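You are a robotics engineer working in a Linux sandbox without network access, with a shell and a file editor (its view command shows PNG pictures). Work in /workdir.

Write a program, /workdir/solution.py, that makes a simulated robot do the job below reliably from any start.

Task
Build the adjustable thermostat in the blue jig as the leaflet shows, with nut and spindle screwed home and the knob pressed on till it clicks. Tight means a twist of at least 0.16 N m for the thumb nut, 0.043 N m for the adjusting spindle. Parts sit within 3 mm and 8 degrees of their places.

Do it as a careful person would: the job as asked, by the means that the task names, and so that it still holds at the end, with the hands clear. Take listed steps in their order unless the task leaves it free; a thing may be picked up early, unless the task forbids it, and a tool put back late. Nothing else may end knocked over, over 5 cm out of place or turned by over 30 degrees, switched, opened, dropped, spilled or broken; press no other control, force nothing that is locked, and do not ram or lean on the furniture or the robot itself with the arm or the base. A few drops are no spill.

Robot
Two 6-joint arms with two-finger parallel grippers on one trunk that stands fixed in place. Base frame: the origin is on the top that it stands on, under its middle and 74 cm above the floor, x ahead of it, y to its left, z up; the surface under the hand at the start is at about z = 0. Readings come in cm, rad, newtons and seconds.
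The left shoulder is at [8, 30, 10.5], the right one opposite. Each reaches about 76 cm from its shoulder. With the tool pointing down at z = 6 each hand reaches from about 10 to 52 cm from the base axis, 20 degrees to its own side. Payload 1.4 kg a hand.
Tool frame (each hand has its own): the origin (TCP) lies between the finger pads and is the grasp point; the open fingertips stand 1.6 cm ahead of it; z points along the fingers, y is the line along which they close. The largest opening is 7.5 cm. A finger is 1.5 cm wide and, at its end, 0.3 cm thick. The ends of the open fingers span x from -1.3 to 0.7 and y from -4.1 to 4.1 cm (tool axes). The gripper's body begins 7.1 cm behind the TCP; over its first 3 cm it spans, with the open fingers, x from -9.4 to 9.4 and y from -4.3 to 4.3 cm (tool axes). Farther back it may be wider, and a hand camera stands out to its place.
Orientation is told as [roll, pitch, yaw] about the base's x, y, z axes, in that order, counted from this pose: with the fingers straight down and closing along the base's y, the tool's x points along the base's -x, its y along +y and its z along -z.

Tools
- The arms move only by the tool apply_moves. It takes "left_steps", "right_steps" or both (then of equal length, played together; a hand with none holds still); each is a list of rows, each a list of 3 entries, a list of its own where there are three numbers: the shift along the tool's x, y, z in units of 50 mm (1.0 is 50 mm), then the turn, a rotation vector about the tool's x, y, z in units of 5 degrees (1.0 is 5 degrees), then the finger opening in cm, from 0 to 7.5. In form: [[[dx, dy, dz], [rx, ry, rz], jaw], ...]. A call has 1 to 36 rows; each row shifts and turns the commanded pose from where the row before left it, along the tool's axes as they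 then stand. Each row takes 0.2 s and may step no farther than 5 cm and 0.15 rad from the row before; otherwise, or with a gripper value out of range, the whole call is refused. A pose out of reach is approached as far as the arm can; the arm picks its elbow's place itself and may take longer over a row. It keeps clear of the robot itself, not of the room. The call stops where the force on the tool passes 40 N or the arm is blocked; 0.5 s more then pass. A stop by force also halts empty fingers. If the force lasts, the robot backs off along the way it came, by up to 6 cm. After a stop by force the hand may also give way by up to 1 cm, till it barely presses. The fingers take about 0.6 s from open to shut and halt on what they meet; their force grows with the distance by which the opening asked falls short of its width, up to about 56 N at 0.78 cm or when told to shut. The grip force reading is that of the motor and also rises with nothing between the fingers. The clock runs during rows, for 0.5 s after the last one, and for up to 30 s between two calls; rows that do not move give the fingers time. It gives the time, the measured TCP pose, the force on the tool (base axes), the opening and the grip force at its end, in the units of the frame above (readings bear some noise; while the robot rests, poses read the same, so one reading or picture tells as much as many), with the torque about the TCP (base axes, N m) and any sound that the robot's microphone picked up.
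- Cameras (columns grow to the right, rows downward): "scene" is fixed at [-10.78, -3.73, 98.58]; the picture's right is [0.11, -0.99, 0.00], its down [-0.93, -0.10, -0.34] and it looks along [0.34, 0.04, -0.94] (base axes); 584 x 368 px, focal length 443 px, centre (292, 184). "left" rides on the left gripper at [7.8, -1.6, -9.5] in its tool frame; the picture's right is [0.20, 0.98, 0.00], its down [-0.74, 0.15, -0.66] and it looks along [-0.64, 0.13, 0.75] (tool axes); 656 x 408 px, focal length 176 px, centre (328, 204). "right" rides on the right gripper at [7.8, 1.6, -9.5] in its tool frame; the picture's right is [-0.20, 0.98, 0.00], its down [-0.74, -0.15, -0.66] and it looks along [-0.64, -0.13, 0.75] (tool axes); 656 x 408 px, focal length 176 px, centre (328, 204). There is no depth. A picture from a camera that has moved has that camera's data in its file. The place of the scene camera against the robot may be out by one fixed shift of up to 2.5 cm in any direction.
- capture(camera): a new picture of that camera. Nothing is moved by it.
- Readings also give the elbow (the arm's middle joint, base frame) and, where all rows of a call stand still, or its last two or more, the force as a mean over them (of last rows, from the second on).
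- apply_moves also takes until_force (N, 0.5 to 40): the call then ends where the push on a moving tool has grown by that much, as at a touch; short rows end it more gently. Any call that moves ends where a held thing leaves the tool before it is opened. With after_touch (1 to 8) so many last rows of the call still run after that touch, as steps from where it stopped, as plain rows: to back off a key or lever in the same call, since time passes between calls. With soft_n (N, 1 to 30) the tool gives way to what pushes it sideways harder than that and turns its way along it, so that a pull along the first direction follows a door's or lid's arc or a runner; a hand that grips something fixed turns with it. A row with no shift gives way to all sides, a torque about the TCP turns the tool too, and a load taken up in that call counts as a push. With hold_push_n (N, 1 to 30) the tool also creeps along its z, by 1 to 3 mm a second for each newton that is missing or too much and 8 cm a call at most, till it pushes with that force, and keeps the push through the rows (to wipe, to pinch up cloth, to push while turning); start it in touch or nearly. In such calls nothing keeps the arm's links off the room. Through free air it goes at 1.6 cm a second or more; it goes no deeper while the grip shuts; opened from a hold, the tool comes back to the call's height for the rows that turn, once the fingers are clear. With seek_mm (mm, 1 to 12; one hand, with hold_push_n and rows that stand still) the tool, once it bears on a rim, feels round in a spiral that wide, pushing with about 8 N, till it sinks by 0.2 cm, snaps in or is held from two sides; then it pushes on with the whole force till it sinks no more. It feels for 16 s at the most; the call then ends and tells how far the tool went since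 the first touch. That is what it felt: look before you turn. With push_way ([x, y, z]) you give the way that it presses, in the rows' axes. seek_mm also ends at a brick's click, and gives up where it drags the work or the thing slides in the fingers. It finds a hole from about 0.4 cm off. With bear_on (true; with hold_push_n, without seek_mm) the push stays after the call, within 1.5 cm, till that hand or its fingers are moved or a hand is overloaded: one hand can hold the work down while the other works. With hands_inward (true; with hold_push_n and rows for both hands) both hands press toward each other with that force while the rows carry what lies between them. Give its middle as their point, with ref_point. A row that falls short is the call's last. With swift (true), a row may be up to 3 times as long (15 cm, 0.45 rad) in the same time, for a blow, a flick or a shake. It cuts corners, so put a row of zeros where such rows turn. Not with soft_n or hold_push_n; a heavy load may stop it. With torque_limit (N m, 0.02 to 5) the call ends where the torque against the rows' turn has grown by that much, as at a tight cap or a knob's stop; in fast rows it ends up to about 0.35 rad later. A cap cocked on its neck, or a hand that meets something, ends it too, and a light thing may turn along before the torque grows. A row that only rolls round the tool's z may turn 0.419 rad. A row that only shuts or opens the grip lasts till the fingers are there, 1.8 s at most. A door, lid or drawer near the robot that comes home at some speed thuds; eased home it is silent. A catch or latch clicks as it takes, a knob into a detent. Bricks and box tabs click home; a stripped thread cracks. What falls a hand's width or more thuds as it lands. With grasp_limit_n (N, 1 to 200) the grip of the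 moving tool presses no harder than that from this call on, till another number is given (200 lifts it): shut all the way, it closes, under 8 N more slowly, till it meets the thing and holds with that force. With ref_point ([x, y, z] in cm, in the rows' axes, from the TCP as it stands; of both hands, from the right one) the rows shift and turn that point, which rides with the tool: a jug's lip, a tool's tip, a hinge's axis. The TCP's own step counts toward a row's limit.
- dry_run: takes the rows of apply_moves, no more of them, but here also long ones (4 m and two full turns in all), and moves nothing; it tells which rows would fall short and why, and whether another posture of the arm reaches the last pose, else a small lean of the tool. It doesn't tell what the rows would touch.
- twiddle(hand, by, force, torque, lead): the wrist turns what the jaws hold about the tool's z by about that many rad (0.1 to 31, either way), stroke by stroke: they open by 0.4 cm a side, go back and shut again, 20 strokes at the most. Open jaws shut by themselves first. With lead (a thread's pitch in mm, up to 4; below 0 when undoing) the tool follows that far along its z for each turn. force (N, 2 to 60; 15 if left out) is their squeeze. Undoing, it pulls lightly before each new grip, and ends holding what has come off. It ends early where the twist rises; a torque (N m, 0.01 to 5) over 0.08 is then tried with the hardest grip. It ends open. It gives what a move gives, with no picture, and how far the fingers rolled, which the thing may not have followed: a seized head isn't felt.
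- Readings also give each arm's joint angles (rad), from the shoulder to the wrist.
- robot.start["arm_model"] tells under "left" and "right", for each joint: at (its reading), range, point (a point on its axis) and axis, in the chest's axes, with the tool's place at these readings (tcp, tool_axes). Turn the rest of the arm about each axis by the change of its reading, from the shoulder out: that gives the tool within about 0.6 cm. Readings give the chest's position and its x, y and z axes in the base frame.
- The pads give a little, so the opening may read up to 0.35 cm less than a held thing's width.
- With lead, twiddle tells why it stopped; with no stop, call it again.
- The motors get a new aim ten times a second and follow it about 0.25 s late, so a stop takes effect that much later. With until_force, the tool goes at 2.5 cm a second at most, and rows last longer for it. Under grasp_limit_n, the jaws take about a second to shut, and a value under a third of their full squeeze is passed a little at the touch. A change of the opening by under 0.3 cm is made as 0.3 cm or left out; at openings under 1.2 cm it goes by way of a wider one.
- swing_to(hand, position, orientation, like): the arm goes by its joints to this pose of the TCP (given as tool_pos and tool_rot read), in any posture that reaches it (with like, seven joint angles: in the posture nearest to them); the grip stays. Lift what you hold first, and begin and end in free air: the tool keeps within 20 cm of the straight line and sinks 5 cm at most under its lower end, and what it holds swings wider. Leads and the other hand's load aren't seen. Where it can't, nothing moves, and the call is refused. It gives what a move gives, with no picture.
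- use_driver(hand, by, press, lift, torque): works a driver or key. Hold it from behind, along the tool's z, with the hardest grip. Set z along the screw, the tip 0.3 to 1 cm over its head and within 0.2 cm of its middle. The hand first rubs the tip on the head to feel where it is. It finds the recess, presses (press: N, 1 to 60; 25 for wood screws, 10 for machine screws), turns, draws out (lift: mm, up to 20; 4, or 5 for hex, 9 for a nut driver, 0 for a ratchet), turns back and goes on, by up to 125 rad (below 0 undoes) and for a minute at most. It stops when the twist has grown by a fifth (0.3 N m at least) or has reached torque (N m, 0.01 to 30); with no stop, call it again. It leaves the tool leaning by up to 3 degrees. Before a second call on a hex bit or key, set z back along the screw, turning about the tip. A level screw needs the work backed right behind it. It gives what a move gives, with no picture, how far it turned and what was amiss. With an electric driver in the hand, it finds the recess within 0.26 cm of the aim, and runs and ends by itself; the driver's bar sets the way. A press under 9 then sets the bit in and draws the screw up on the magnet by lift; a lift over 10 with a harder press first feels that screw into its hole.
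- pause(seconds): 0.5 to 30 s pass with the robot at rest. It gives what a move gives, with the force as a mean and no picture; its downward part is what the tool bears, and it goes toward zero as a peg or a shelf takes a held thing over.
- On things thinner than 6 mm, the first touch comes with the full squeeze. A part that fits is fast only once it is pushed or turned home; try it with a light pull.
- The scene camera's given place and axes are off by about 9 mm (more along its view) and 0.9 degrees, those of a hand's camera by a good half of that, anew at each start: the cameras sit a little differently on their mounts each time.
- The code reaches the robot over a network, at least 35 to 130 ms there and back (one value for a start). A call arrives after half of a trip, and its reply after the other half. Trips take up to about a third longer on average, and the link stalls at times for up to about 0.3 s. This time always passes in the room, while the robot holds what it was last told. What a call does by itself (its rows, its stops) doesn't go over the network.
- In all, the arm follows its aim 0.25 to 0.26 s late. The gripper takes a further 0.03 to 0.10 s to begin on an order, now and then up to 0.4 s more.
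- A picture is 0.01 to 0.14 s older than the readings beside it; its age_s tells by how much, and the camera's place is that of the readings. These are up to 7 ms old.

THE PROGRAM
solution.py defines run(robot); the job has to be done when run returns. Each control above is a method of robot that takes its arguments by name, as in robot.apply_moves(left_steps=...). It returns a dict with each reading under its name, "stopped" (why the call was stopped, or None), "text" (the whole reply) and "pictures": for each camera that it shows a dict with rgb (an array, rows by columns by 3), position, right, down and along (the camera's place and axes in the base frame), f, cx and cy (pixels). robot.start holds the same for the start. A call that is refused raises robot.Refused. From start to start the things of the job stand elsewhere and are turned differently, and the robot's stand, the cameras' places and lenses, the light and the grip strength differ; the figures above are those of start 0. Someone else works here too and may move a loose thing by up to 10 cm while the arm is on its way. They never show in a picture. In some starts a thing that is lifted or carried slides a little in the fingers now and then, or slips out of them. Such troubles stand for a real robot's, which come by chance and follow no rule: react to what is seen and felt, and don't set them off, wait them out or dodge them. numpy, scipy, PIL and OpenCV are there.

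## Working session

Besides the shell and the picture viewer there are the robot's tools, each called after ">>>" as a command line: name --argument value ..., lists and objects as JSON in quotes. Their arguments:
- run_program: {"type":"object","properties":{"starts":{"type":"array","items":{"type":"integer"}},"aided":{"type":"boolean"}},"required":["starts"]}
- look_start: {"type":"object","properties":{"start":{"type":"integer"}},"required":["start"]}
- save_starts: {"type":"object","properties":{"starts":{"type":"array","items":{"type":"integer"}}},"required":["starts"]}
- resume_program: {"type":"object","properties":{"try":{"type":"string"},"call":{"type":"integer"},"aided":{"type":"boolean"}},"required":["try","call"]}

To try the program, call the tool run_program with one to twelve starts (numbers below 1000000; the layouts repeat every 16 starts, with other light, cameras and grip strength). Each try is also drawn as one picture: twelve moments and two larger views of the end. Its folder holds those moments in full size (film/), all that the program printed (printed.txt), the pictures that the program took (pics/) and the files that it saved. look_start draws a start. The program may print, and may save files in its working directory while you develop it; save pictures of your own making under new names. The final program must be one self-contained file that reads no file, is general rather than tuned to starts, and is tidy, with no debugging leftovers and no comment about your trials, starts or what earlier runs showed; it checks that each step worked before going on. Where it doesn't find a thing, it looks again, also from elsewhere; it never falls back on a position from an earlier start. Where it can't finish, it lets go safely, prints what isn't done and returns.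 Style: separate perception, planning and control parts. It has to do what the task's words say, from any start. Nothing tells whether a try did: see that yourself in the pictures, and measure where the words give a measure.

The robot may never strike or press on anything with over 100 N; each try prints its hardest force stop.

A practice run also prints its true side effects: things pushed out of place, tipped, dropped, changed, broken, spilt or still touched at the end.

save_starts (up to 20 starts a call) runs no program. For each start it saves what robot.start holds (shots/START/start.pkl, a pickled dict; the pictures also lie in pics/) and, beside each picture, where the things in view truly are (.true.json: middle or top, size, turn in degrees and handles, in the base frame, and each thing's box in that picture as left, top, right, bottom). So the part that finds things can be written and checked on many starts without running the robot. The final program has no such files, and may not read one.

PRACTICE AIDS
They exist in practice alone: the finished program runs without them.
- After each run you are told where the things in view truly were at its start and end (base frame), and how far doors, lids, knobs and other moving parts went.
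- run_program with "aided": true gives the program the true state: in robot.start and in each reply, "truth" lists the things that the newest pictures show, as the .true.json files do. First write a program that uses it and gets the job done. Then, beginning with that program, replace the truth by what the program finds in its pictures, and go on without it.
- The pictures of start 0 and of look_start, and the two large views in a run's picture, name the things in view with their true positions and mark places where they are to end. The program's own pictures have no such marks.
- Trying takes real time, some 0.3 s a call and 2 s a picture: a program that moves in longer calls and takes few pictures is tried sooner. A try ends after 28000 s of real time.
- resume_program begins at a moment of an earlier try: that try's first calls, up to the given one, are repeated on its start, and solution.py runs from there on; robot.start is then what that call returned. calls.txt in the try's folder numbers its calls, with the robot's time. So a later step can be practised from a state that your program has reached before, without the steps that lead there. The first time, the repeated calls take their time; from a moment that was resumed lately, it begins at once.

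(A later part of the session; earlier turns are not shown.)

```bash
cd /workdir && ls && wc -l src/*.py && cat src/i_job.py
```

```text
__pycache__
am.py
am_left.pkl
am_right.pkl
ba.pkl
ba.py
ba0.py
ba1.py
bav.py
build.py
cams0.pkl
dev.py
e1.py
e2.py
e3.py
e4.py
e5.py
e_tmp.py
ed.py
fb.pkl
fb.py
final.py
fing.pkl
fingH.pkl
harness.py
mont.py
o1.txt
o2.txt
old
pics
pm.py
py
runs
shots
sol_drop.py
sol_full.py
sol_noscrew.py
sol_right.py
solution.py
src
start0
t1.py
t10.py
t11.py
t12.py
t13.py
t14.py
t15.py
t16.py
t17.py
t18.py
t19.py
t2.py
t20.py
t21.py
t22.py
t23.py
t24.py
t25.py
t26.py
t27.py
t28.py
t3.py
t30.py
t31.py
t32.py
t33.pkl
t33.py
t34.py
t35.py
t4.py
t40.py
t41.py
t42.py
t43.py
t44.py
t45.py
t46.py
t47.py
t48.py
t49.py
t5.py
t50.py
t51.py
t52.py
t53.py
t54.py
t55.py
t6.py
t7.py
t8.py
t9.pkl
t9.py
v
vw.py
   301 src/a_geometry.py
   100 src/b_models.py
   437 src/c_fit.py
   351 src/d_find.py
    78 src/e_kinematics.py
   289 src/f_arm.py
   183 src/g_scene.py
   357 src/h_plan.py
   573 src/i_job.py
  2669 total
from h_plan import *
# =============================================================================
# Planning: the job, step by step
# =============================================================================

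# Each part goes over or into the mouth of a guide.  Heights count from the bracket's foot: that of the
# part's seat, that at which it is let go, and that at which it is clear of everything.
Step = collections.namedtuple("Step", "name guide mouth seat release clear")
STUD, SLEEVE, SHAFT = (STUD_X, 0, STUD_TOP), (0, 0, 2.08), (0, 0, 4.68)
STEPS = (Step("bracket", "jig", (0, 0, 2.19), 0.0, 0.0, 0.3),
         Step("bimetal", "bracket", STUD, 0.5, 0.95, 4.2),
         Step("pin", "bimetal", (CUP_X, 0, CUP_TOP), 0.67, 0.72, 2.8),
         Step("tube", "bracket", STUD, 0.64, 1.4, 4.2),
         Step("spacer", "tube", SLEEVE, 0.62, 1.5, 4.2),
         Step("copper", "tube", SLEEVE, 1.24, 1.68, 4.2),
         Step("spacer", "tube", SLEEVE, 1.36, 1.85, 4.2),
         Step("brass", "tube", SLEEVE, 1.98, 2.35, 4.2),
         Step("spacer", "tube", SLEEVE, 2.1, 2.28, 4.2),
         Step("bridge", "bracket", STUD, 2.76, 2.9, 4.2),
         Step("washer", "bracket", STUD, 2.94, 3.4, 4.2),
         Step("nut", "bracket", STUD, 3.58, 3.7, 4.2),
         Step("spindle", "bridge", (BUSH_X, 0, BUSH_TOP), 3.0, 3.05, 4.3),
         Step("ring", "spindle", SHAFT, 5.47, 6.05, 7.2),
         Step("knob", "spindle", SHAFT, 5.87, 6.7, 7.2))
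YAW_AIM = {"bracket": 0.007, "bridge": 0.012, "bimetal": 0.012, "copper": 0.016, "brass": 0.016, "tube": 0.025}
SEEN_SEATED = {"washer": 0.43, "knob": 0.5}      # the share of its edges that shows a part on its seat, if not 0.62
IN_PLACE = np.array([0.3, 0.3, 0.3, 0.14, 0.14, 0.14])
OFF_SEAT = np.array([0.2, 0.2, 0.4, 0.2, 0.2, 0.15])      # how a part may hang on its guide
# Where a part is aimed beside the mouth, one try after the other: x and y, and a turn in units of its yaw aim.
ASIDE = np.array([(0, 0, 0), (0, 0, 1.5), (0, 0, -1.5), (0.05, 0, 0), (-0.05, 0, 0), (0, 0.05, 0), (0, -0.05, 0)])

# A thread's pitch, the height of its part when home, that of the fingertips over the part's foot, the grip,
# and the twist in N m to be read.  The grip slips before the thread can strip.
Thread = collections.namedtuple("Thread", "pitch home bite grip twist")
THREADS = {"nut": Thread(0.08, 3.1, 0.5, 40.0, 0.25), "spindle": Thread(0.1, 2.48, 2.22, 26.0, 0.08)}
HOLD_DOWN = 6.0      # keeps the bracket in its pocket against the twist

OVERVIEWS = np.array([(0.45, -0.44, 1.33, 1.39, np.pi / 2, 1.72), (0.18, -0.37, 1.89, 1.42, np.pi / 2, 0.63),
                      (0.14, -0.53, 1.92, 1.39, np.pi / 2, -1.0), (-0.5, -0.44, 1.5, 1.39, np.pi / 2, 0.0)])
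GRIP_FORCE = 20.0
ROUGH = np.array([0.12, 0.12, 0.15, 0.03, 0.03, 0.03])
GRIPPING = np.array([0.06, 0.03, 0.05, 0.015, 0.025, 0.025])


class Mishap(Setback):
    """The load has to be gripped anew."""


class Failure(Exception):
    """The job cannot be finished."""


class Job:
    def __init__(self, robot):
        self.scene = Scene(robot)
        self.rig, self.belief, self.planner = self.scene.rig, self.scene.belief, Planner(self.scene)
        self.stack, self.seats, self.last_seen, self.fallen, self.source = [], {}, {}, set(), None

    # ---- getting about ----

    def go(self, arm, posture):
        for margin in ROUTE_MARGIN * np.array([1.0, 1.0, 0.6, 0.3]):
            route = self.planner.route(arm, posture, margin=margin)
            with contextlib.suppress(Balk):
                if route:
                    return arm.glide(route)
                way_out = self.planner.way_out(arm)
                if way_out is not None:
                    arm.glide([way_out], pace=1.5)
        raise Setback(f"there is no clear way for the {arm.side} arm")

    def park(self, *arms):
        for arm in sorted(arms, key=lambda arm: -arm.hand.place[2]):
            if np.abs(arm.q - PARKED).max() > 0.1:
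                self.go(arm, PARKED)

    def go_over(self, arm, hand, heights):
        """Takes the hand to the first of these heights over the pose that is in easy reach."""
        postures, margins = arm.posture(np.array([raised(hand, height) for height in heights]))
        self.go(arm, postures[np.argmax(np.minimum(margins, 0.06))])

    def go_and_see(self, arm, sights, distances, elevations, **wishes):
        """Takes the arm's camera to where it sees these points, if it can."""
        for _ in range(2):
            route = self.planner.viewpoint(arm, sights, distances, elevations, **wishes)
            with contextlib.suppress(Balk):
                if route:
                    arm.glide(route)
                    return True
        return False

    def rise(self, arm, height):
        """Lifts the hand straight up, at first in fine steps."""
        start = arm.hand.world
        for lift in (0.35, 0.8):
            arm.settle(arm.hand, raised(start, lift), np.array([0.06, 0.06, 0.2, 0.03, 0.03, 0.03]), 2)
        postures, margins = arm.posture(np.array([raised(start, lift) for lift in np.linspace(0.8, height, 6)]))
        arm.glide([arm.q + postures[max(0, (margins > 0.04).sum() - 1)] - postures[0]], pace=1.0)

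    def servo(self, arm, frame, goal, tolerance, watchers, tries=4):
        """Moves and looks in turn till the frame is seen to be at the goal."""
        for _ in range(tries):
            arm.settle(frame, goal(), tolerance)
            self.scene.look(*watchers)
            if (np.abs(miss_of(frame, goal())) < 1.4 * tolerance).all():
                return True
        return False

    # ---- getting to know the table ----

    def calibrate(self, arm):
        """Measures the camera's mount with the fingers held up against the wall."""
        arm.relax()
        arm.glide([arm.q - 0.35 * SHOULDER, PARKED])
        for roll in (0.0, 0.5, -0.5):
            arm.glide([PARKED + roll * WRIST_ROLL])
            fitted = 0
            for gap in (MAX_GAP, 4.0, 1.3):
                arm.open(gap)
                fitted += self.scene.fit_fingers(arm)
            if fitted > 1:
                return
        raise Setback(f"the {arm.side} camera does not show its fingers")

    def set_up(self):
        for arm in self.rig.arms:
            self.calibrate(arm)
        views = []
        for swing, least_match in ((0.0, 0.8), (-0.2, 0.72), (0.15, 0.64), (-0.1, 0.56)):
            for arm in self.rig.arms:
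                for posture in OVERVIEWS:
                    arm.glide([posture + swing * BASE_YAW])
                    views.append(self.scene.keep_view(arm))
                arm.glide([PARKED])
            if self.scene.find_scenery(views, least_match):
                return
        raise Setback("the jig, the board and the rack are not to be seen")

    def open_table(self):
        """The cells in which a part may lie within reach."""
        feet = [arm.foot for arm in self.rig.arms]
        in_reach = np.any([around(foot.place, 54.0) for foot in feet], axis=0)
        standing = footprint([*feet, self.scene.trunk]) | grown(footprint(self.scene.leaflets), 1.5)
        return in_reach & (CELLS[..., 0] > -3) & (CELLS[..., 0] < FAR_EDGE) & ~standing

    def survey(self, area, sharpness, distances, elevations):
        """Takes stills till they show the area with so many pixels to the cm, as far as the arms get."""
        stills, points, lacking = [], at_level(CELLS, 1.0), area.copy()
        (left, right), across, few = self.rig.arms, CELLS[..., 1], min(10 / CELL ** 2, 0.2 * area.sum())
        for arm, share in ((left, across > -4), (right, across < 12), (left, across > -12)):
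            while (lacking & share).any():
                crowd = cv2.GaussianBlur(np.float32(lacking & share), (0, 0), 5 / CELL) * (lacking & share)
                middle = CELLS[np.unravel_index(crowd.argmax(), crowd.shape)]
                sights = points[lacking & around(middle, 12.0)]
                if len(sights) <= few:
                    break
                share = share & ~around(middle, 6.0)
                self.park(self.rig.other(arm))
                if self.go_and_see(arm, sights[::len(sights) // 40 + 1], distances, elevations):
                    stills.append(self.scene.still(arm))
                    lacking &= stills[-1].sample(points)[1] < sharpness
        return stills

    def find_parts(self, names, area, least_score, fallen=False):
        """Looks for these parts in the area, and more closely where it is in doubt."""
        self.park(*self.rig.arms)
        known = self.scene.to_strangers
        self.scene.to_strangers = known * ~area
        try:
            stills = self.survey(area, 6.0, (18, 27), (0.9, 1.4))
        finally:
            self.scene.to_strangers = known
        for tries_left in (2, 1, 0):
            results = [(name, *self.scene.identify(stills, name, area, least_score, fallen))
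                       for name in sorted(names, key=BY_SIZE.index)]
            if not self.stack and len(names) > 1:
                self.scene.note_strangers(stills)
            doubtful = [result for result in results if result[2] and tries_left]
            for name, _, doubts in doubtful:
                for where in doubts:
                    stills += self.survey(around(carry(where, SHAPES[name].middle), 2.0), 8.0, (13, 18), (0.75, 1.15))
            names = [name for name, _, _ in doubtful]
            for part in filter(None, (part for _, part, _ in doubtful)):
                self.scene.parts.remove(part)

    def take_stock(self):
        area = self.open_table() & around(self.scene.fixtures["jig"].place - (0, 8, 0), 40.0)
        self.find_parts([step.name for step in STEPS], area, LIKELY)

    def loose(self, name):
        return next((part for part in self.scene.parts if part.name == name and part not in self.stack), None)

    def lose(self, part, fallen=True):
        """Notes that the part is no longer where it was believed to be, and whether it may have fallen over."""
        self.scene.parts.remove(part)
        self.last_seen[part.name] = part.middle
        if fallen:
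            self.fallen.add(part.name)

    def search(self, name, radius, least_score):
        """Looks for a part that has gone astray around the place where it was last."""
        count, middle = len(self.scene.parts), self.last_seen.get(name, self.foot[:3, 3])
        self.find_parts([name], self.open_table() & around(middle, radius), least_score, name in self.fallen)
        return self.scene.parts[-1] if len(self.scene.parts) > count else None

    def locate(self, name):
        """The loose part of this name, searched for farther and farther if need be."""
        for radius, least_score in ((13.0, LIKELY + 0.1), (100.0, LIKELY), (20.0, LIKELY - 0.1)):
            if radius == 20.0:
                self.fallen.add(name)
            part = self.loose(name) or self.search(name, radius, least_score)
            if part:
                return part
        raise Failure(f"the {name} is nowhere to be seen")

    # ---- places in the thermostat ----

    def guide(self, step):
        return next(thing for thing in (self.scene.fixtures["jig"], *self.stack) if thing.name == step.guide)

    @property
    def foot(self):
        """The pose of the bracket, or of its place in the jig."""
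        return self.stack[0].world if self.stack else self.scene.fixtures["jig"].world @ pose(JIG_FLOOR * UP)

    def mouth(self, step):
        """Where the guide's mouth is, in the bracket's axes."""
        return carry(inverse(self.foot) @ self.guide(step).world, step.mouth)

    def on_guide(self, step, height):
        """The pose of the step's part at this height."""
        return self.foot @ pose((*self.mouth(step)[:2], height))

    def in_jig(self, part):
        return inverse(self.scene.fixtures["jig"].world) @ part.world

    def height_of(self, part):
        return carry(inverse(self.foot), part.place)[2]

    # ---- handling ----

    def pick(self, part, way):
        arm, tip = way.arm, Frame(pose(TIP * UP), way.arm.hand)
        arm.open(way.width + SPARE_GAP)
        self.go_over(arm, part.world @ way.hold, (4.0, 3.0, 2.0))
        self.belief.widen(part, spread((0.1, 0.1, 0), 0), np.eye(3))
        if part.parent is None and self.scene.shown(self.scene.look(arm), part) < 0.45:
            self.lose(part, fallen=False)
            raise Setback(f"the {part.name} is not where it was")
        for height, tolerance in ((1.6, ROUGH), (0.7, ROUGH * [1, 0.5, 1, 1, 1, 1]), (0.0, GRIPPING)):
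            self.servo(arm, tip, lambda: raised(part.world @ way.hold @ tip.local, height), tolerance, [arm], 3)
        arm.shut(GRIP_FORCE)
        if abs(arm.gap - way.width + 0.1) > min(0.3, 0.45 * way.width):
            self.lose(part)
            raise Setback(f"the fingers missed the {part.name}")
        self.source = None if part.parent else part.world
        self.take(arm, part, way.hold)
        self.scene.look(arm)
        self.rise(arm, 3.0 if self.source is not None else 5.0)

    def take(self, arm, part, hold):
        """Notes that the part is in the hand, which has squared it up between the pads."""
        twist = twist_between(hold, inverse(part.world) @ arm.hand.world) * [1, 0, 1, 1, 1, 0]
        part.parent, part.local, arm.load = arm.hand, inverse(hold @ pose(twist[:3], twist[3:])), part
        self.belief.reset(part, spread((0.08, 0.02, 0.06), (0.03, 0.03, 0.015)), arm.hand.world[:3, :3])

    def check_load(self, arm, watchers):
        """Measures anew how the load sits in the fingers."""
        part = arm.load
        self.belief.widen(part, spread((0.03, 0.01, 0.03), (0.01, 0.015, 0.005)), arm.hand.world[:3, :3])
        fit = self.scene.look(*watchers, wary=True)
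        if arm.gap < 0.12 or (fit.seen(part, faint=True) > 60 and fit.match(part, faint=True) < 0.42):
            raise Mishap(f"the {part.name} is not in the fingers as it was")

    def set_down(self, arm, goal):
        """Lays the load down at this pose, from which it may topple."""
        part = arm.load
        self.go_over(arm, goal @ inverse(part.local), (3.0, 2.0))
< truncated lines 386-391 >
... = rise_between(part.shape, goal, draped(part.shape, goal, props)) > 0.12
        self.let_go(arm, raised(part.world, goal[2, 3] - part.place[2]), 0.15, spare=2.5 if topples else 0.7)
        if topples:
            self.lose(part)
        self.rise(arm, 3.0 + part.shape.box[1, 2] / 2)
        self.scene.look(arm)

    def let_go(self, arm, where, doubt, parent=None, spare=0.7):
        arm.open(arm.gap + spare)
        self.scene.rest(arm.load, where, doubt, doubt, parent)
        self.belief.widen(arm.load, spread((0, 0, 0.05), (0.02, 0.02, 0)))
        arm.load = None

    def watch(self, arm, sights, hands):
        """Brings the other hand's camera to where it sees these points from the side, while the arm works."""
        other, along = self.rig.other(arm), unit((arm.camera.place - sights.mean(0)) * [1, 1, 0])
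        for distances in ((10, 22), (20, 32)):
            if self.go_and_see(other, sights, distances, (0.12, 0.9), company=hands,
                               merit=lambda towards: -0.8 * (towards @ along) ** 2 - 0.4 * towards[:, 2]):
                return [arm, other]
        return [arm]

    def loosen(self, part):
        """Allows for what a touch may have shifted."""
        self.belief.widen(part, spread(0.02, 0.01))
        for thing in self.stack:
            play = 0.03 if thing.name == "tube" else 0.02 if thing is self.stack[-1] else 0.005
            self.belief.widen(thing, spread((0.015, 0.015, 0.004), (0.006, 0.004, play * (thing.name not in ROUND))))

    def lower(self, arm, step, goal, watchers):
        """Takes the load from just over the guide's mouth down to where it is let go; tells whether it got there."""
        part, entry = arm.load, self.mouth(step)[2]
        rest = entry - 0.3 - step.release
        for height in np.linspace(entry - 0.3, step.release, int(rest / 0.9 + 1.8)) if rest > 0.15 else [step.release]:
            sideways = 0.035 if height > entry - 0.5 else 0.06
            tolerance = np.array([sideways, sideways, 0.07, 0.045, 0.045, 1.3 * YAW_AIM.get(part.name, 0.1)])
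            arm.settle(part, goal(height), tolerance, 4)
            self.loosen(part)
            self.scene.look(*watchers)
            if self.height_of(part) > max(height + 0.17, entry - 0.3) or self.height_of(part) > height + 0.4:
                return False
        return True

    def thread_on(self, arm, step, spin):
        """Brings the load over the guide and down along it; gives the arms that watch."""
        part, entry, yaw, aside = arm.load, self.mouth(step)[2], YAW_AIM.get(step.name, 0.1), ASIDE[0]

        def goal(height):
            return self.on_guide(step, height) @ pose((*aside[:2], 0), aside[2] * yaw * (step.name not in ROUND)) @ spin

        def hand_at(height):
            return goal(height) @ inverse(part.local)
        self.go_over(arm, hand_at(step.clear), (2.5, 1.8, 1.2))
        rim = carry(self.on_guide(step, entry), [(0.5 * np.cos(a), 0.5 * np.sin(a), z) for a in QUARTERS for z in (-0.3, 0.3)])
        low = part.shape.edges[part.shape.edges[:, 2] < 0.65, :3]
        sights = np.vstack([rim, carry(goal(entry + 0.2), low[::len(low) // 12])])
        watchers = self.watch(arm, sights, [hand_at(entry + 0.2), hand_at(step.release)])
        self.scene.look(*watchers)
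        rough, fine = np.array([0.07, 0.07, 0.1, 0.018, 0.018, yaw]), np.array([0.025, 0.025, 0.07, 0.035, 0.035, yaw])
        self.servo(arm, part, lambda: goal(step.clear + 0.8), rough, watchers, 1)
        self.check_load(arm, watchers)
        for height in np.arange(step.clear + 0.3, entry + 0.5, -0.9):
            self.servo(arm, part, lambda: goal(height), rough, watchers, 2)
        for aside in ASIDE:
            for tries in (2, 4):
                if self.servo(arm, part, lambda: goal(entry + 0.16), fine, watchers, tries):
                    break
                if self.height_of(part) > entry + 0.6:
                    raise Mishap(f"something is in the way of the {part.name}")
            if self.lower(arm, step, goal, watchers):
                return watchers
            self.servo(arm, part, lambda: goal(entry + 0.5), rough, watchers, 1)
            self.loosen(part)
            self.check_load(arm, watchers)
        raise Setback(f"the {part.name} does not go onto the {step.guide}")

    def mount(self, arm, step, spin):
        """Threads the load on, after a setback anew with the other hand looking from elsewhere."""
        for tries_left in (2, 1, 0):
            try:
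                return self.thread_on(arm, step, spin)
            except Setback as setback:
                if isinstance(setback, Mishap) or arm.gap < 0.12 or not tries_left:
                    raise
                print(f"Trying again to thread the {step.name} on: {setback}.")
            self.park(self.rig.other(arm))
            if self.height_of(arm.load) < step.clear + 0.5:
                self.rise(arm, step.clear + 1.5 - self.height_of(arm.load))

    def press_home(self, arm, step, spin, watchers):
        """Pushes the load on, harder and harder; tells whether it has clicked."""
        part, sounds = arm.load, self.rig.sounds
        sounds.clear()
        arm.shut(200.0)
        for force in [*range(4, 37, 3)] * 2:
            hand = self.on_guide(step, max(self.height_of(part), step.seat + 0.1) - 0.05) @ spin @ inverse(part.local)
            with contextlib.suppress(Setback):
                arm.push(part.place, force, arm.posture(hand)[0])
            self.loosen(part)
            self.scene.look(*watchers)
            if any("snap" in sound or "click" in sound for sound in sounds):
                arm.relax()
                return True
        arm.relax()
        return False

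    def wind(self, arm, thread, commands, idle, stride):
        """Turns the grip along the commands, till the twist has twice been well over the idle readings."""
        taut, row = 0, 1
        while row < len(commands) and taut < 2:
            rows = commands[row:row + stride]
            twist, row = arm.trace(rows), row + stride
            rise = twist - np.median(idle) if idle else 0.0
            taut = taut + 1 if rise > thread.twist else 0
            if rise > 0.5 * thread.twist:
                stride = 1
            else:
                idle.append(twist)
        return taut == 2

    def screw_home(self, part, step):
        thread, width = THREADS[part.name], CONTACTS[part.name][0][3]

        def hand(lift=0.0):
            return self.on_guide(step, self.height_of(part) + thread.bite + TIP + lift) @ pose(rotation=TOOL_DOWN)
        arm, turns = self.planner.stroke(hand())
        tip, top, idle = Frame(pose(TIP * UP), arm.hand), part.shape.box[1, 2] - thread.bite, []
        self.park(self.rig.other(arm))
        arm.open(width + 1.2)
        self.go_over(arm, hand() @ turns[0], top + np.array([2.0, 1.5, 1.0]))
        for lift in np.arange(top + 0.5, 0.5, -1.0):
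            self.servo(arm, tip, lambda: hand(lift) @ turns[0] @ tip.local, ROUGH, [arm], 2)
        for _ in range(20):
            self.servo(arm, tip, lambda: hand() @ turns[0] @ tip.local, GRIPPING * [1, 1.3, 2, 1.7, 1, 4], [arm])
            to_go = self.height_of(part) - thread.home
            arm.shut(thread.grip)
            sinks = np.linspace(0, 0.6 * thread.pitch, len(turns))
            postures = arm.posture(np.array([hand(-sink) @ turned for sink, turned in zip(sinks, turns)]))[0]
            commands = arm.led(postures) + arm.yielding(postures, part.place, HOLD_DOWN)
            tight = self.wind(arm, thread, commands, idle, 2 if to_go < 0.16 else 4 if to_go < 0.3 else 8)
            arm.trace([arm.q - SAG])
            arm.open(width + 1.2)
            self.scene.rest(part, self.on_guide(step, thread.home + max(to_go - 0.4 * thread.pitch, -0.05)), 0.03, 0, self.stack[0])
            self.belief.widen(part, spread((0, 0, 0.1), (0.02, 0.02, 0)))
            self.loosen(part)
            self.scene.look(arm)
            if tight and self.height_of(part) < thread.home + 0.2:
                self.rise(arm, top + 1.5)
                return True
            row = np.abs(postures[:, 5] - arm.q[5]).argmin()
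            arm.trace(arm.led(arm.posture(hand(0.1) @ turns[max(row, 1)::-1])[0]))
            arm.relax()
            self.scene.look(arm)
        raise Setback(f"the {part.name} does not come tight")

    # ---- the steps ----

    def examine(self, part, views, arm):
        """Measures a part near its seat, from more sides if the views will not do; tells how well it shows."""
        seat, enough = part.world, SEEN_SEATED.get(part.name, 0.62)
        sights = carry(seat, part.shape.edges[::len(part.shape.edges) // 20, :3])
        for extra in range(4):
            if extra:
                sides = unit([(view.camera.place - part.middle) * [1, 1, 0] for view in views])
                with contextlib.suppress(Setback):
                    self.park(self.rig.other(arm))
                self.go_and_see(arm, sights, (8, 13), (0.3, 0.9),
                                merit=lambda towards: -((towards @ sides.T) ** 2).mean(1) - 0.5 * (towards @ sides.T).max(1))
                views = views + self.scene.frozen_views(arm)
            fit = self.scene.measure(part, seat, views)
            if fit.match(part, faint=True) > enough and fit.seen(part, faint=True) > (100 if part.name == "pin" else 50):
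                break
        lead = 15 + 0.12 * fit.seen(part, faint=True)
        return self.scene.relocate(part, views, fit, pose(part.middle), OFF_SEAT, lead).match(part, faint=True) / enough

    def check_seat(self, part, step, watchers):
        """Makes sure that the part sits in its place; if not, it counts as loose again."""
        shown = self.examine(part, self.scene.frozen_views(*watchers), watchers[-1])
        if shown < 0.9:
            self.lose(part)
            if self.search(part.name, 13.0, LIKELY + 0.1):
                raise Setback(f"the {part.name} has not stayed on its seat")
            if shown < 0.7:
                raise Setback(f"the {part.name} is not to be seen on its seat")
            self.scene.parts.append(part)
        miss = twist_between(self.on_guide(step, step.seat), part.world)
        yaw = 0.0 if part.name in (*ROUND, "tube") else miss[5] / (0.055 if part.name == "bimetal" else 0.09)
        if np.abs([*miss[:3] / 0.27, tilt_of(inverse(self.foot) @ part.world) / 0.11, yaw]).max() > 1:
            raise Setback(f"the {part.name} sits askew")

    def fit_part(self, step):
        """Takes the step's part to its seat, by way of the table if one grip will not do; tells whether it is there."""
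        part = self.locate(step.name)
        goal, rise = self.on_guide(step, step.release), max(step.clear, STUD_TOP) + 1.0 - step.release
        self.park(*self.rig.arms)
        way, direct = self.planner.move_for(part, goal, rise)
        if not way:
            if part.parent is None:
                self.lose(part, fallen=False)
            raise Setback(f"no grip takes the {part.name} to its seat")
        arm, spin = way.arm, inverse(goal) @ way.goal
        self.pick(part, way)
        if not direct:
            self.set_down(arm, way.goal)
            return False
        watchers = self.mount(arm, step, spin)
        loose = step.name == "knob" and not self.press_home(arm, step, spin, watchers)
        self.let_go(arm, self.on_guide(step, step.seat) @ spin, 0.04, self.stack[0] if self.stack else self.scene.fixtures["jig"])
        with contextlib.suppress(Setback):
            self.rise(arm, rise + 0.5)
        if loose:
            raise Setback("the knob does not click")
        self.check_seat(part, step, watchers)
        self.stack.append(part)
        return True

    def keep_pin(self):
        """Makes sure that the pin still stands in its cup, and sets it in anew if not."""
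        pin, step = next(part for part in self.stack if part.name == "pin"), STEPS[2]
        self.stack.remove(pin)
        try:
            self.check_seat(pin, step, sorted(self.rig.arms, key=lambda arm: -np.linalg.norm(arm.foot.place - pin.place)))
            self.stack.append(pin)
        except Setback as setback:
            print(f"Setting the pin in anew: {setback}.")
            self.carry_out(step)

    def free_hands(self):
        """Puts back what a hand still holds, and lifts the hands clear of the work."""
        for arm in self.rig.arms:
            with contextlib.suppress(Setback):
                if arm.load and arm.gap > 0.12:
                    self.rise(arm, 4.5)
                    self.park(self.rig.other(arm))
                    spot = next(self.planner.free_spots(arm.load, np.eye(4), arm.load.place))
                    self.set_down(arm, pose((*spot[:2, 3], 0), yaw_of(arm.load.world)) if self.source is None else self.source)
            if arm.load:
                self.lose(arm.load)
                arm.load = None
            with contextlib.suppress(Setback):
                if not arm.jaw:
                    arm.open(arm.gap + 0.7)
                if arm.hand.place[2] < 12:
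                    self.rise(arm, 4.5)

    def persist(self, what, action):
        """Repeats an action till it works, freeing the hands after each setback."""
        self.planner.whim = 0.0
        for _ in range(12):
            try:
                if action():
                    return
            except Setback as setback:
                print(f"Trying again to {what}: {setback}.")
                self.planner.whim += 0.15
                self.free_hands()
        raise Failure(f"it was not possible to {what}")

    def carry_out(self, step):
        if step.name == "brass":      # the last moment at which the pin can be got at
            self.keep_pin()
        self.persist(f"fit the {step.name}", lambda: self.fit_part(step))
        if step.name in THREADS:
            self.persist(f"screw the {step.name} home", lambda: self.screw_home(self.stack[-1], step))
        self.seats[self.stack[-1]] = self.in_jig(self.stack[-1])

    def shifted(self):
        """The names of the parts that have been seen to leave their seats since they were fitted."""
        return [part.name for part in self.stack if (np.abs(twist_between(self.seats[part], self.in_jig(part))) > IN_PLACE).any()]

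    def withdraw(self):
        self.free_hands()
        for arm in self.rig.arms * 2:
            with contextlib.suppress(Setback):
                self.park(arm)


def run(robot):
    job, steps = Job(robot), list(STEPS)
    try:
        job.set_up()
        job.take_stock()
        while steps:
            job.carry_out(steps[0])
            steps.pop(0)
        shifted = ", ".join(job.shifted())
        print(f"All parts are fitted, but not in place any more: {shifted}." if shifted else "The thermostat is built.")
    except (Setback, Failure) as reason:
        print(f"Stopped, as {reason}. Not done: {', '.join(step.name for step in steps)}.")
    job.withdraw()
```

```bash
cd /workdir && cat src/g_scene.py
```

```text
from f_arm import *
from d_find import *
# =============================================================================
# Perception: the scene
# =============================================================================

SLIDE = np.array([0.4, 0.02, 0.3, 0.06, 0.18, 0.03])      # how a part may slide and turn between the pads


class Scene:
    """Everything that is known to be on the table, kept up to date from pictures."""

    def __init__(self, robot):
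        self.belief = Belief()
        self.rig = Rig(robot, self.belief)
        self.fixtures, self.parts, self.leaflets = {}, [], []
        self.strangers = np.zeros(CELLS.shape[:2], bool)
        self.to_strangers = np.zeros(CELLS.shape[:2])      # till it has been seen, anything may stand anywhere
        self.trunk = Frame(np.eye(4), None, SHAPES["trunk"])

    @property
    def things(self):
        return [*self.fixtures.values(), *self.parts]

    @property
    def robot_solids(self):
        return [self.trunk] + [solid for arm in self.rig.arms for solid in arm.solids]

    def add_part(self, name, where, level=True):
        part = Frame(where, None, SHAPES[name], name)
        self.parts.append(part)
        self.rest(part, where, 0.2, 0.07)
        if not level:
            self.belief.widen(part, spread((0, 0, 0.15), (0.06, 0.06, 0)), np.eye(3))
        elif name in PLATES:
            self.belief.widen(part, spread((0, 0, 0.03), (0.02, 0.02, 0)))
        return part

    def rest(self, part, where, shift, angle, parent=None):
        """Notes that the part lies level there, give or take so much sideways and about the vertical."""
        part.put(where, parent)
        spun = part.name in ROUND and abs(where[2, 2]) > 0.98
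        self.belief.reset(part, spread((shift, shift, 0.015), (0.004, 0.004, 1e-4 if spun else angle)), np.eye(3))

    # ---- following things ----

    def _fit(self, views, things, **options):
        sightings = []
        for view in views:
            back = inverse(view.camera.world)
            near = [thing for thing in things for middle in [carry(back, thing.middle)]
                    if middle[2] > -thing.shape.radius and np.linalg.norm(middle) < 20 + 4 * thing.shape.radius]
            sightings.append((view, near or things[:3]))
        robot = self.robot_solids if not views[0].solids else []
        return Fit(self.belief, sightings, self.things + self.leaflets + robot, **options)

    def _fit_hands(self, views, things):
        """Fits the views to things at rest; a hand whose view does not match gets a second try with more doubt."""
        before, fixtures = self.belief.snapshot(), list(self.fixtures.values())
        fit = self._fit(views, things)
        astray = [contour.view.camera.parent for contour in fit.contours
                  for found, count in [contour.tally(fixtures)] if count > 50 and found < 0.65 * count]
        if astray:
            first = self.belief.snapshot()
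            self.belief.restore(before)
            for hand in astray:
                self.belief.widen(hand, spread(0.4, 0.02))
            second = self._fit(views, things)
            if second.match(*fixtures) > fit.match(*fixtures) + 0.08:
                return second
            self.belief.restore(first)
        return fit

    def relocate(self, part, views, fit, pivot, doubt, lead=40):
        """Moves the part to where it shows plainly better than in this fit, within a doubt about a pivot."""
        best, need = self.belief.snapshot(), fit.evidence(part) + lead
        for where in fit.rivals(part, pivot, doubt):
            part.put(where, part.parent)
            self.belief.reset(part, spread(0.03, 0.015))
            trial = self._fit(views, [part], only=[part])
            if trial.evidence(part) > need and trial.match(part, faint=True) > 0.66:
                best, need, fit = self.belief.snapshot(), trial.evidence(part), trial
        self.belief.restore(best)
        return fit

    def fit(self, views, wary=False):
        """Brings the belief in line with these views of the present moment: first the hands, then their loads.

        A load is suspected of having slid if it matches badly, or if one is `wary`."""
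        loads = {arm.load: arm for arm in self.rig.arms if arm.load}
        fit = self._fit_hands(views, [thing for thing in self.things if thing not in loads])
        for part, arm in loads.items():
            held = self._fit(views, [part])
            if held.seen(part, faint=True) > 40 and (wary or held.match(part, faint=True) < 0.6):
                held = self.relocate(part, views, held, arm.hand.world @ pose((0.12, 0, TIP - 0.3)), SLIDE)
            fit.contours += held.contours
        return fit

    def look(self, *arms, wary=False):
        return self.fit([arm.view() for arm in arms], wary)

    @staticmethod
    def shown(fit, part):
        return fit.match(part) / CLARITY.get(part.name, 1.0)

    def fit_fingers(self, arm):
        """Finds how the camera sits on its hand from the fingers' outline; tells whether that has worked."""
        view, before = arm.view(), self.belief.snapshot()
        offsets = np.random.default_rng(0).multivariate_normal(np.zeros(6), self.belief.of(arm.camera), 12)
        for offset in (np.zeros(6), *offsets):
            arm.camera.nudge(offset)
            if Fit(self.belief, [(view, arm.fingers)], arm.body).match(*arm.fingers) > 0.75:
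                return True
            self.belief.restore(before)
        return False

    # ---- finding things ----

    def keep_view(self, arm):
        """A frozen view whose camera stays in the belief, so that it can be fitted later."""
        view = arm.view().freeze(self.robot_solids)
        self.belief.reset(view.camera, spread(0.0, 0.0))
        self.belief.mix(view.camera, 0.0, arm.hand, twist_rates(arm.camera.local))
        self.belief.mix(view.camera, 1.0, arm.camera, np.eye(6))
        return view

    def frozen_views(self, *arms):
        views = [arm.view() for arm in arms]
        self.fit(views)
        return [view.freeze(self.robot_solids) for view in views]

    def still(self, arm):
        return Still(*self.frozen_views(arm), [*self.fixtures.values(), *self.leaflets])

    def measure(self, part, where, views):
        """Fits the part afresh to frozen views, starting from this pose."""
        self.rest(part, where, 0.04, 0.04, part.parent)
        lean = 0.06 if part.name == "pin" else 0.02
        self.belief.widen(part, spread((0, 0, 0.05), (lean, lean, 0)))
        return self._fit(views, [part])

    def find_scenery(self, views, least_match):
        """Finds the fixtures and the leaflets in kept views; the arms' faults come out with them."""
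        fixtures = {name: Frame(np.eye(4), None, SHAPES[name], name) for name in LEVELS}
        for fixture in fixtures.values():
            self.belief.reset(fixture, spread((2, 2, 1e-3), (1e-4, 1e-4, 0.05)))
        before = self.belief.snapshot()
        for _ in range(4):
            found = find_fixtures([Still(view) for view in views])
            if len(found) < len(fixtures):
                break
            self.belief.covariance = before[0].copy()
            for name, where in found.items():
                fixtures[name].put(where)
            fit = Fit(self.belief, [(view, list(fixtures.values())) for view in views])
            if min(fit.match(fixture) for fixture in fixtures.values()) > least_match:
                self.fixtures, self.leaflets = fixtures, find_leaflets([Still(view) for view in views])
                return True
        self.belief.restore(before)
        return False

    def identify(self, stills, name, area, least_score, fallen):
        """Adds the part where the stills show it best; gives it, or None, and places that need a closer look."""
        for still in stills:
            still.blot_out(self.parts)
        props = self.things if fallen else []
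        places = resting_places(area, list(self.fixtures.values()), SHAPES[name], props)
        guesses = [guess._replace(score=guess.score - 0.1 * at_cells(self.strangers, guess.where[:3, 3]))
                   for guess in guess_part(stills, name, places, self.things + self.leaflets, props)]
        guesses.sort(key=lambda guess: -guess.score)
        if not guesses or guesses[0].score < least_score:
            return None, [guess.where for guess in guesses[:2] if guess.score > POSSIBLE]
        best = guesses[0]
        rivals = [guess.where for guess in guesses[1:3] if guess.score > best.score - 0.12
                  and (name != "spacer" or np.linalg.norm(twist_between(guess.where, best.where)[:3]) < 2)]
        sure = best.score > SURE and not rivals and not fallen
        return self.add_part(name, best.where, best.level), [] if sure else [best.where, *rivals]

    def note_strangers(self, stills):
        for still in stills:
            still.blot_out(self.parts)
        self.strangers = find_strangers(stills, self.things + self.leaflets)
        self.to_strangers = distances_to(self.strangers)
```

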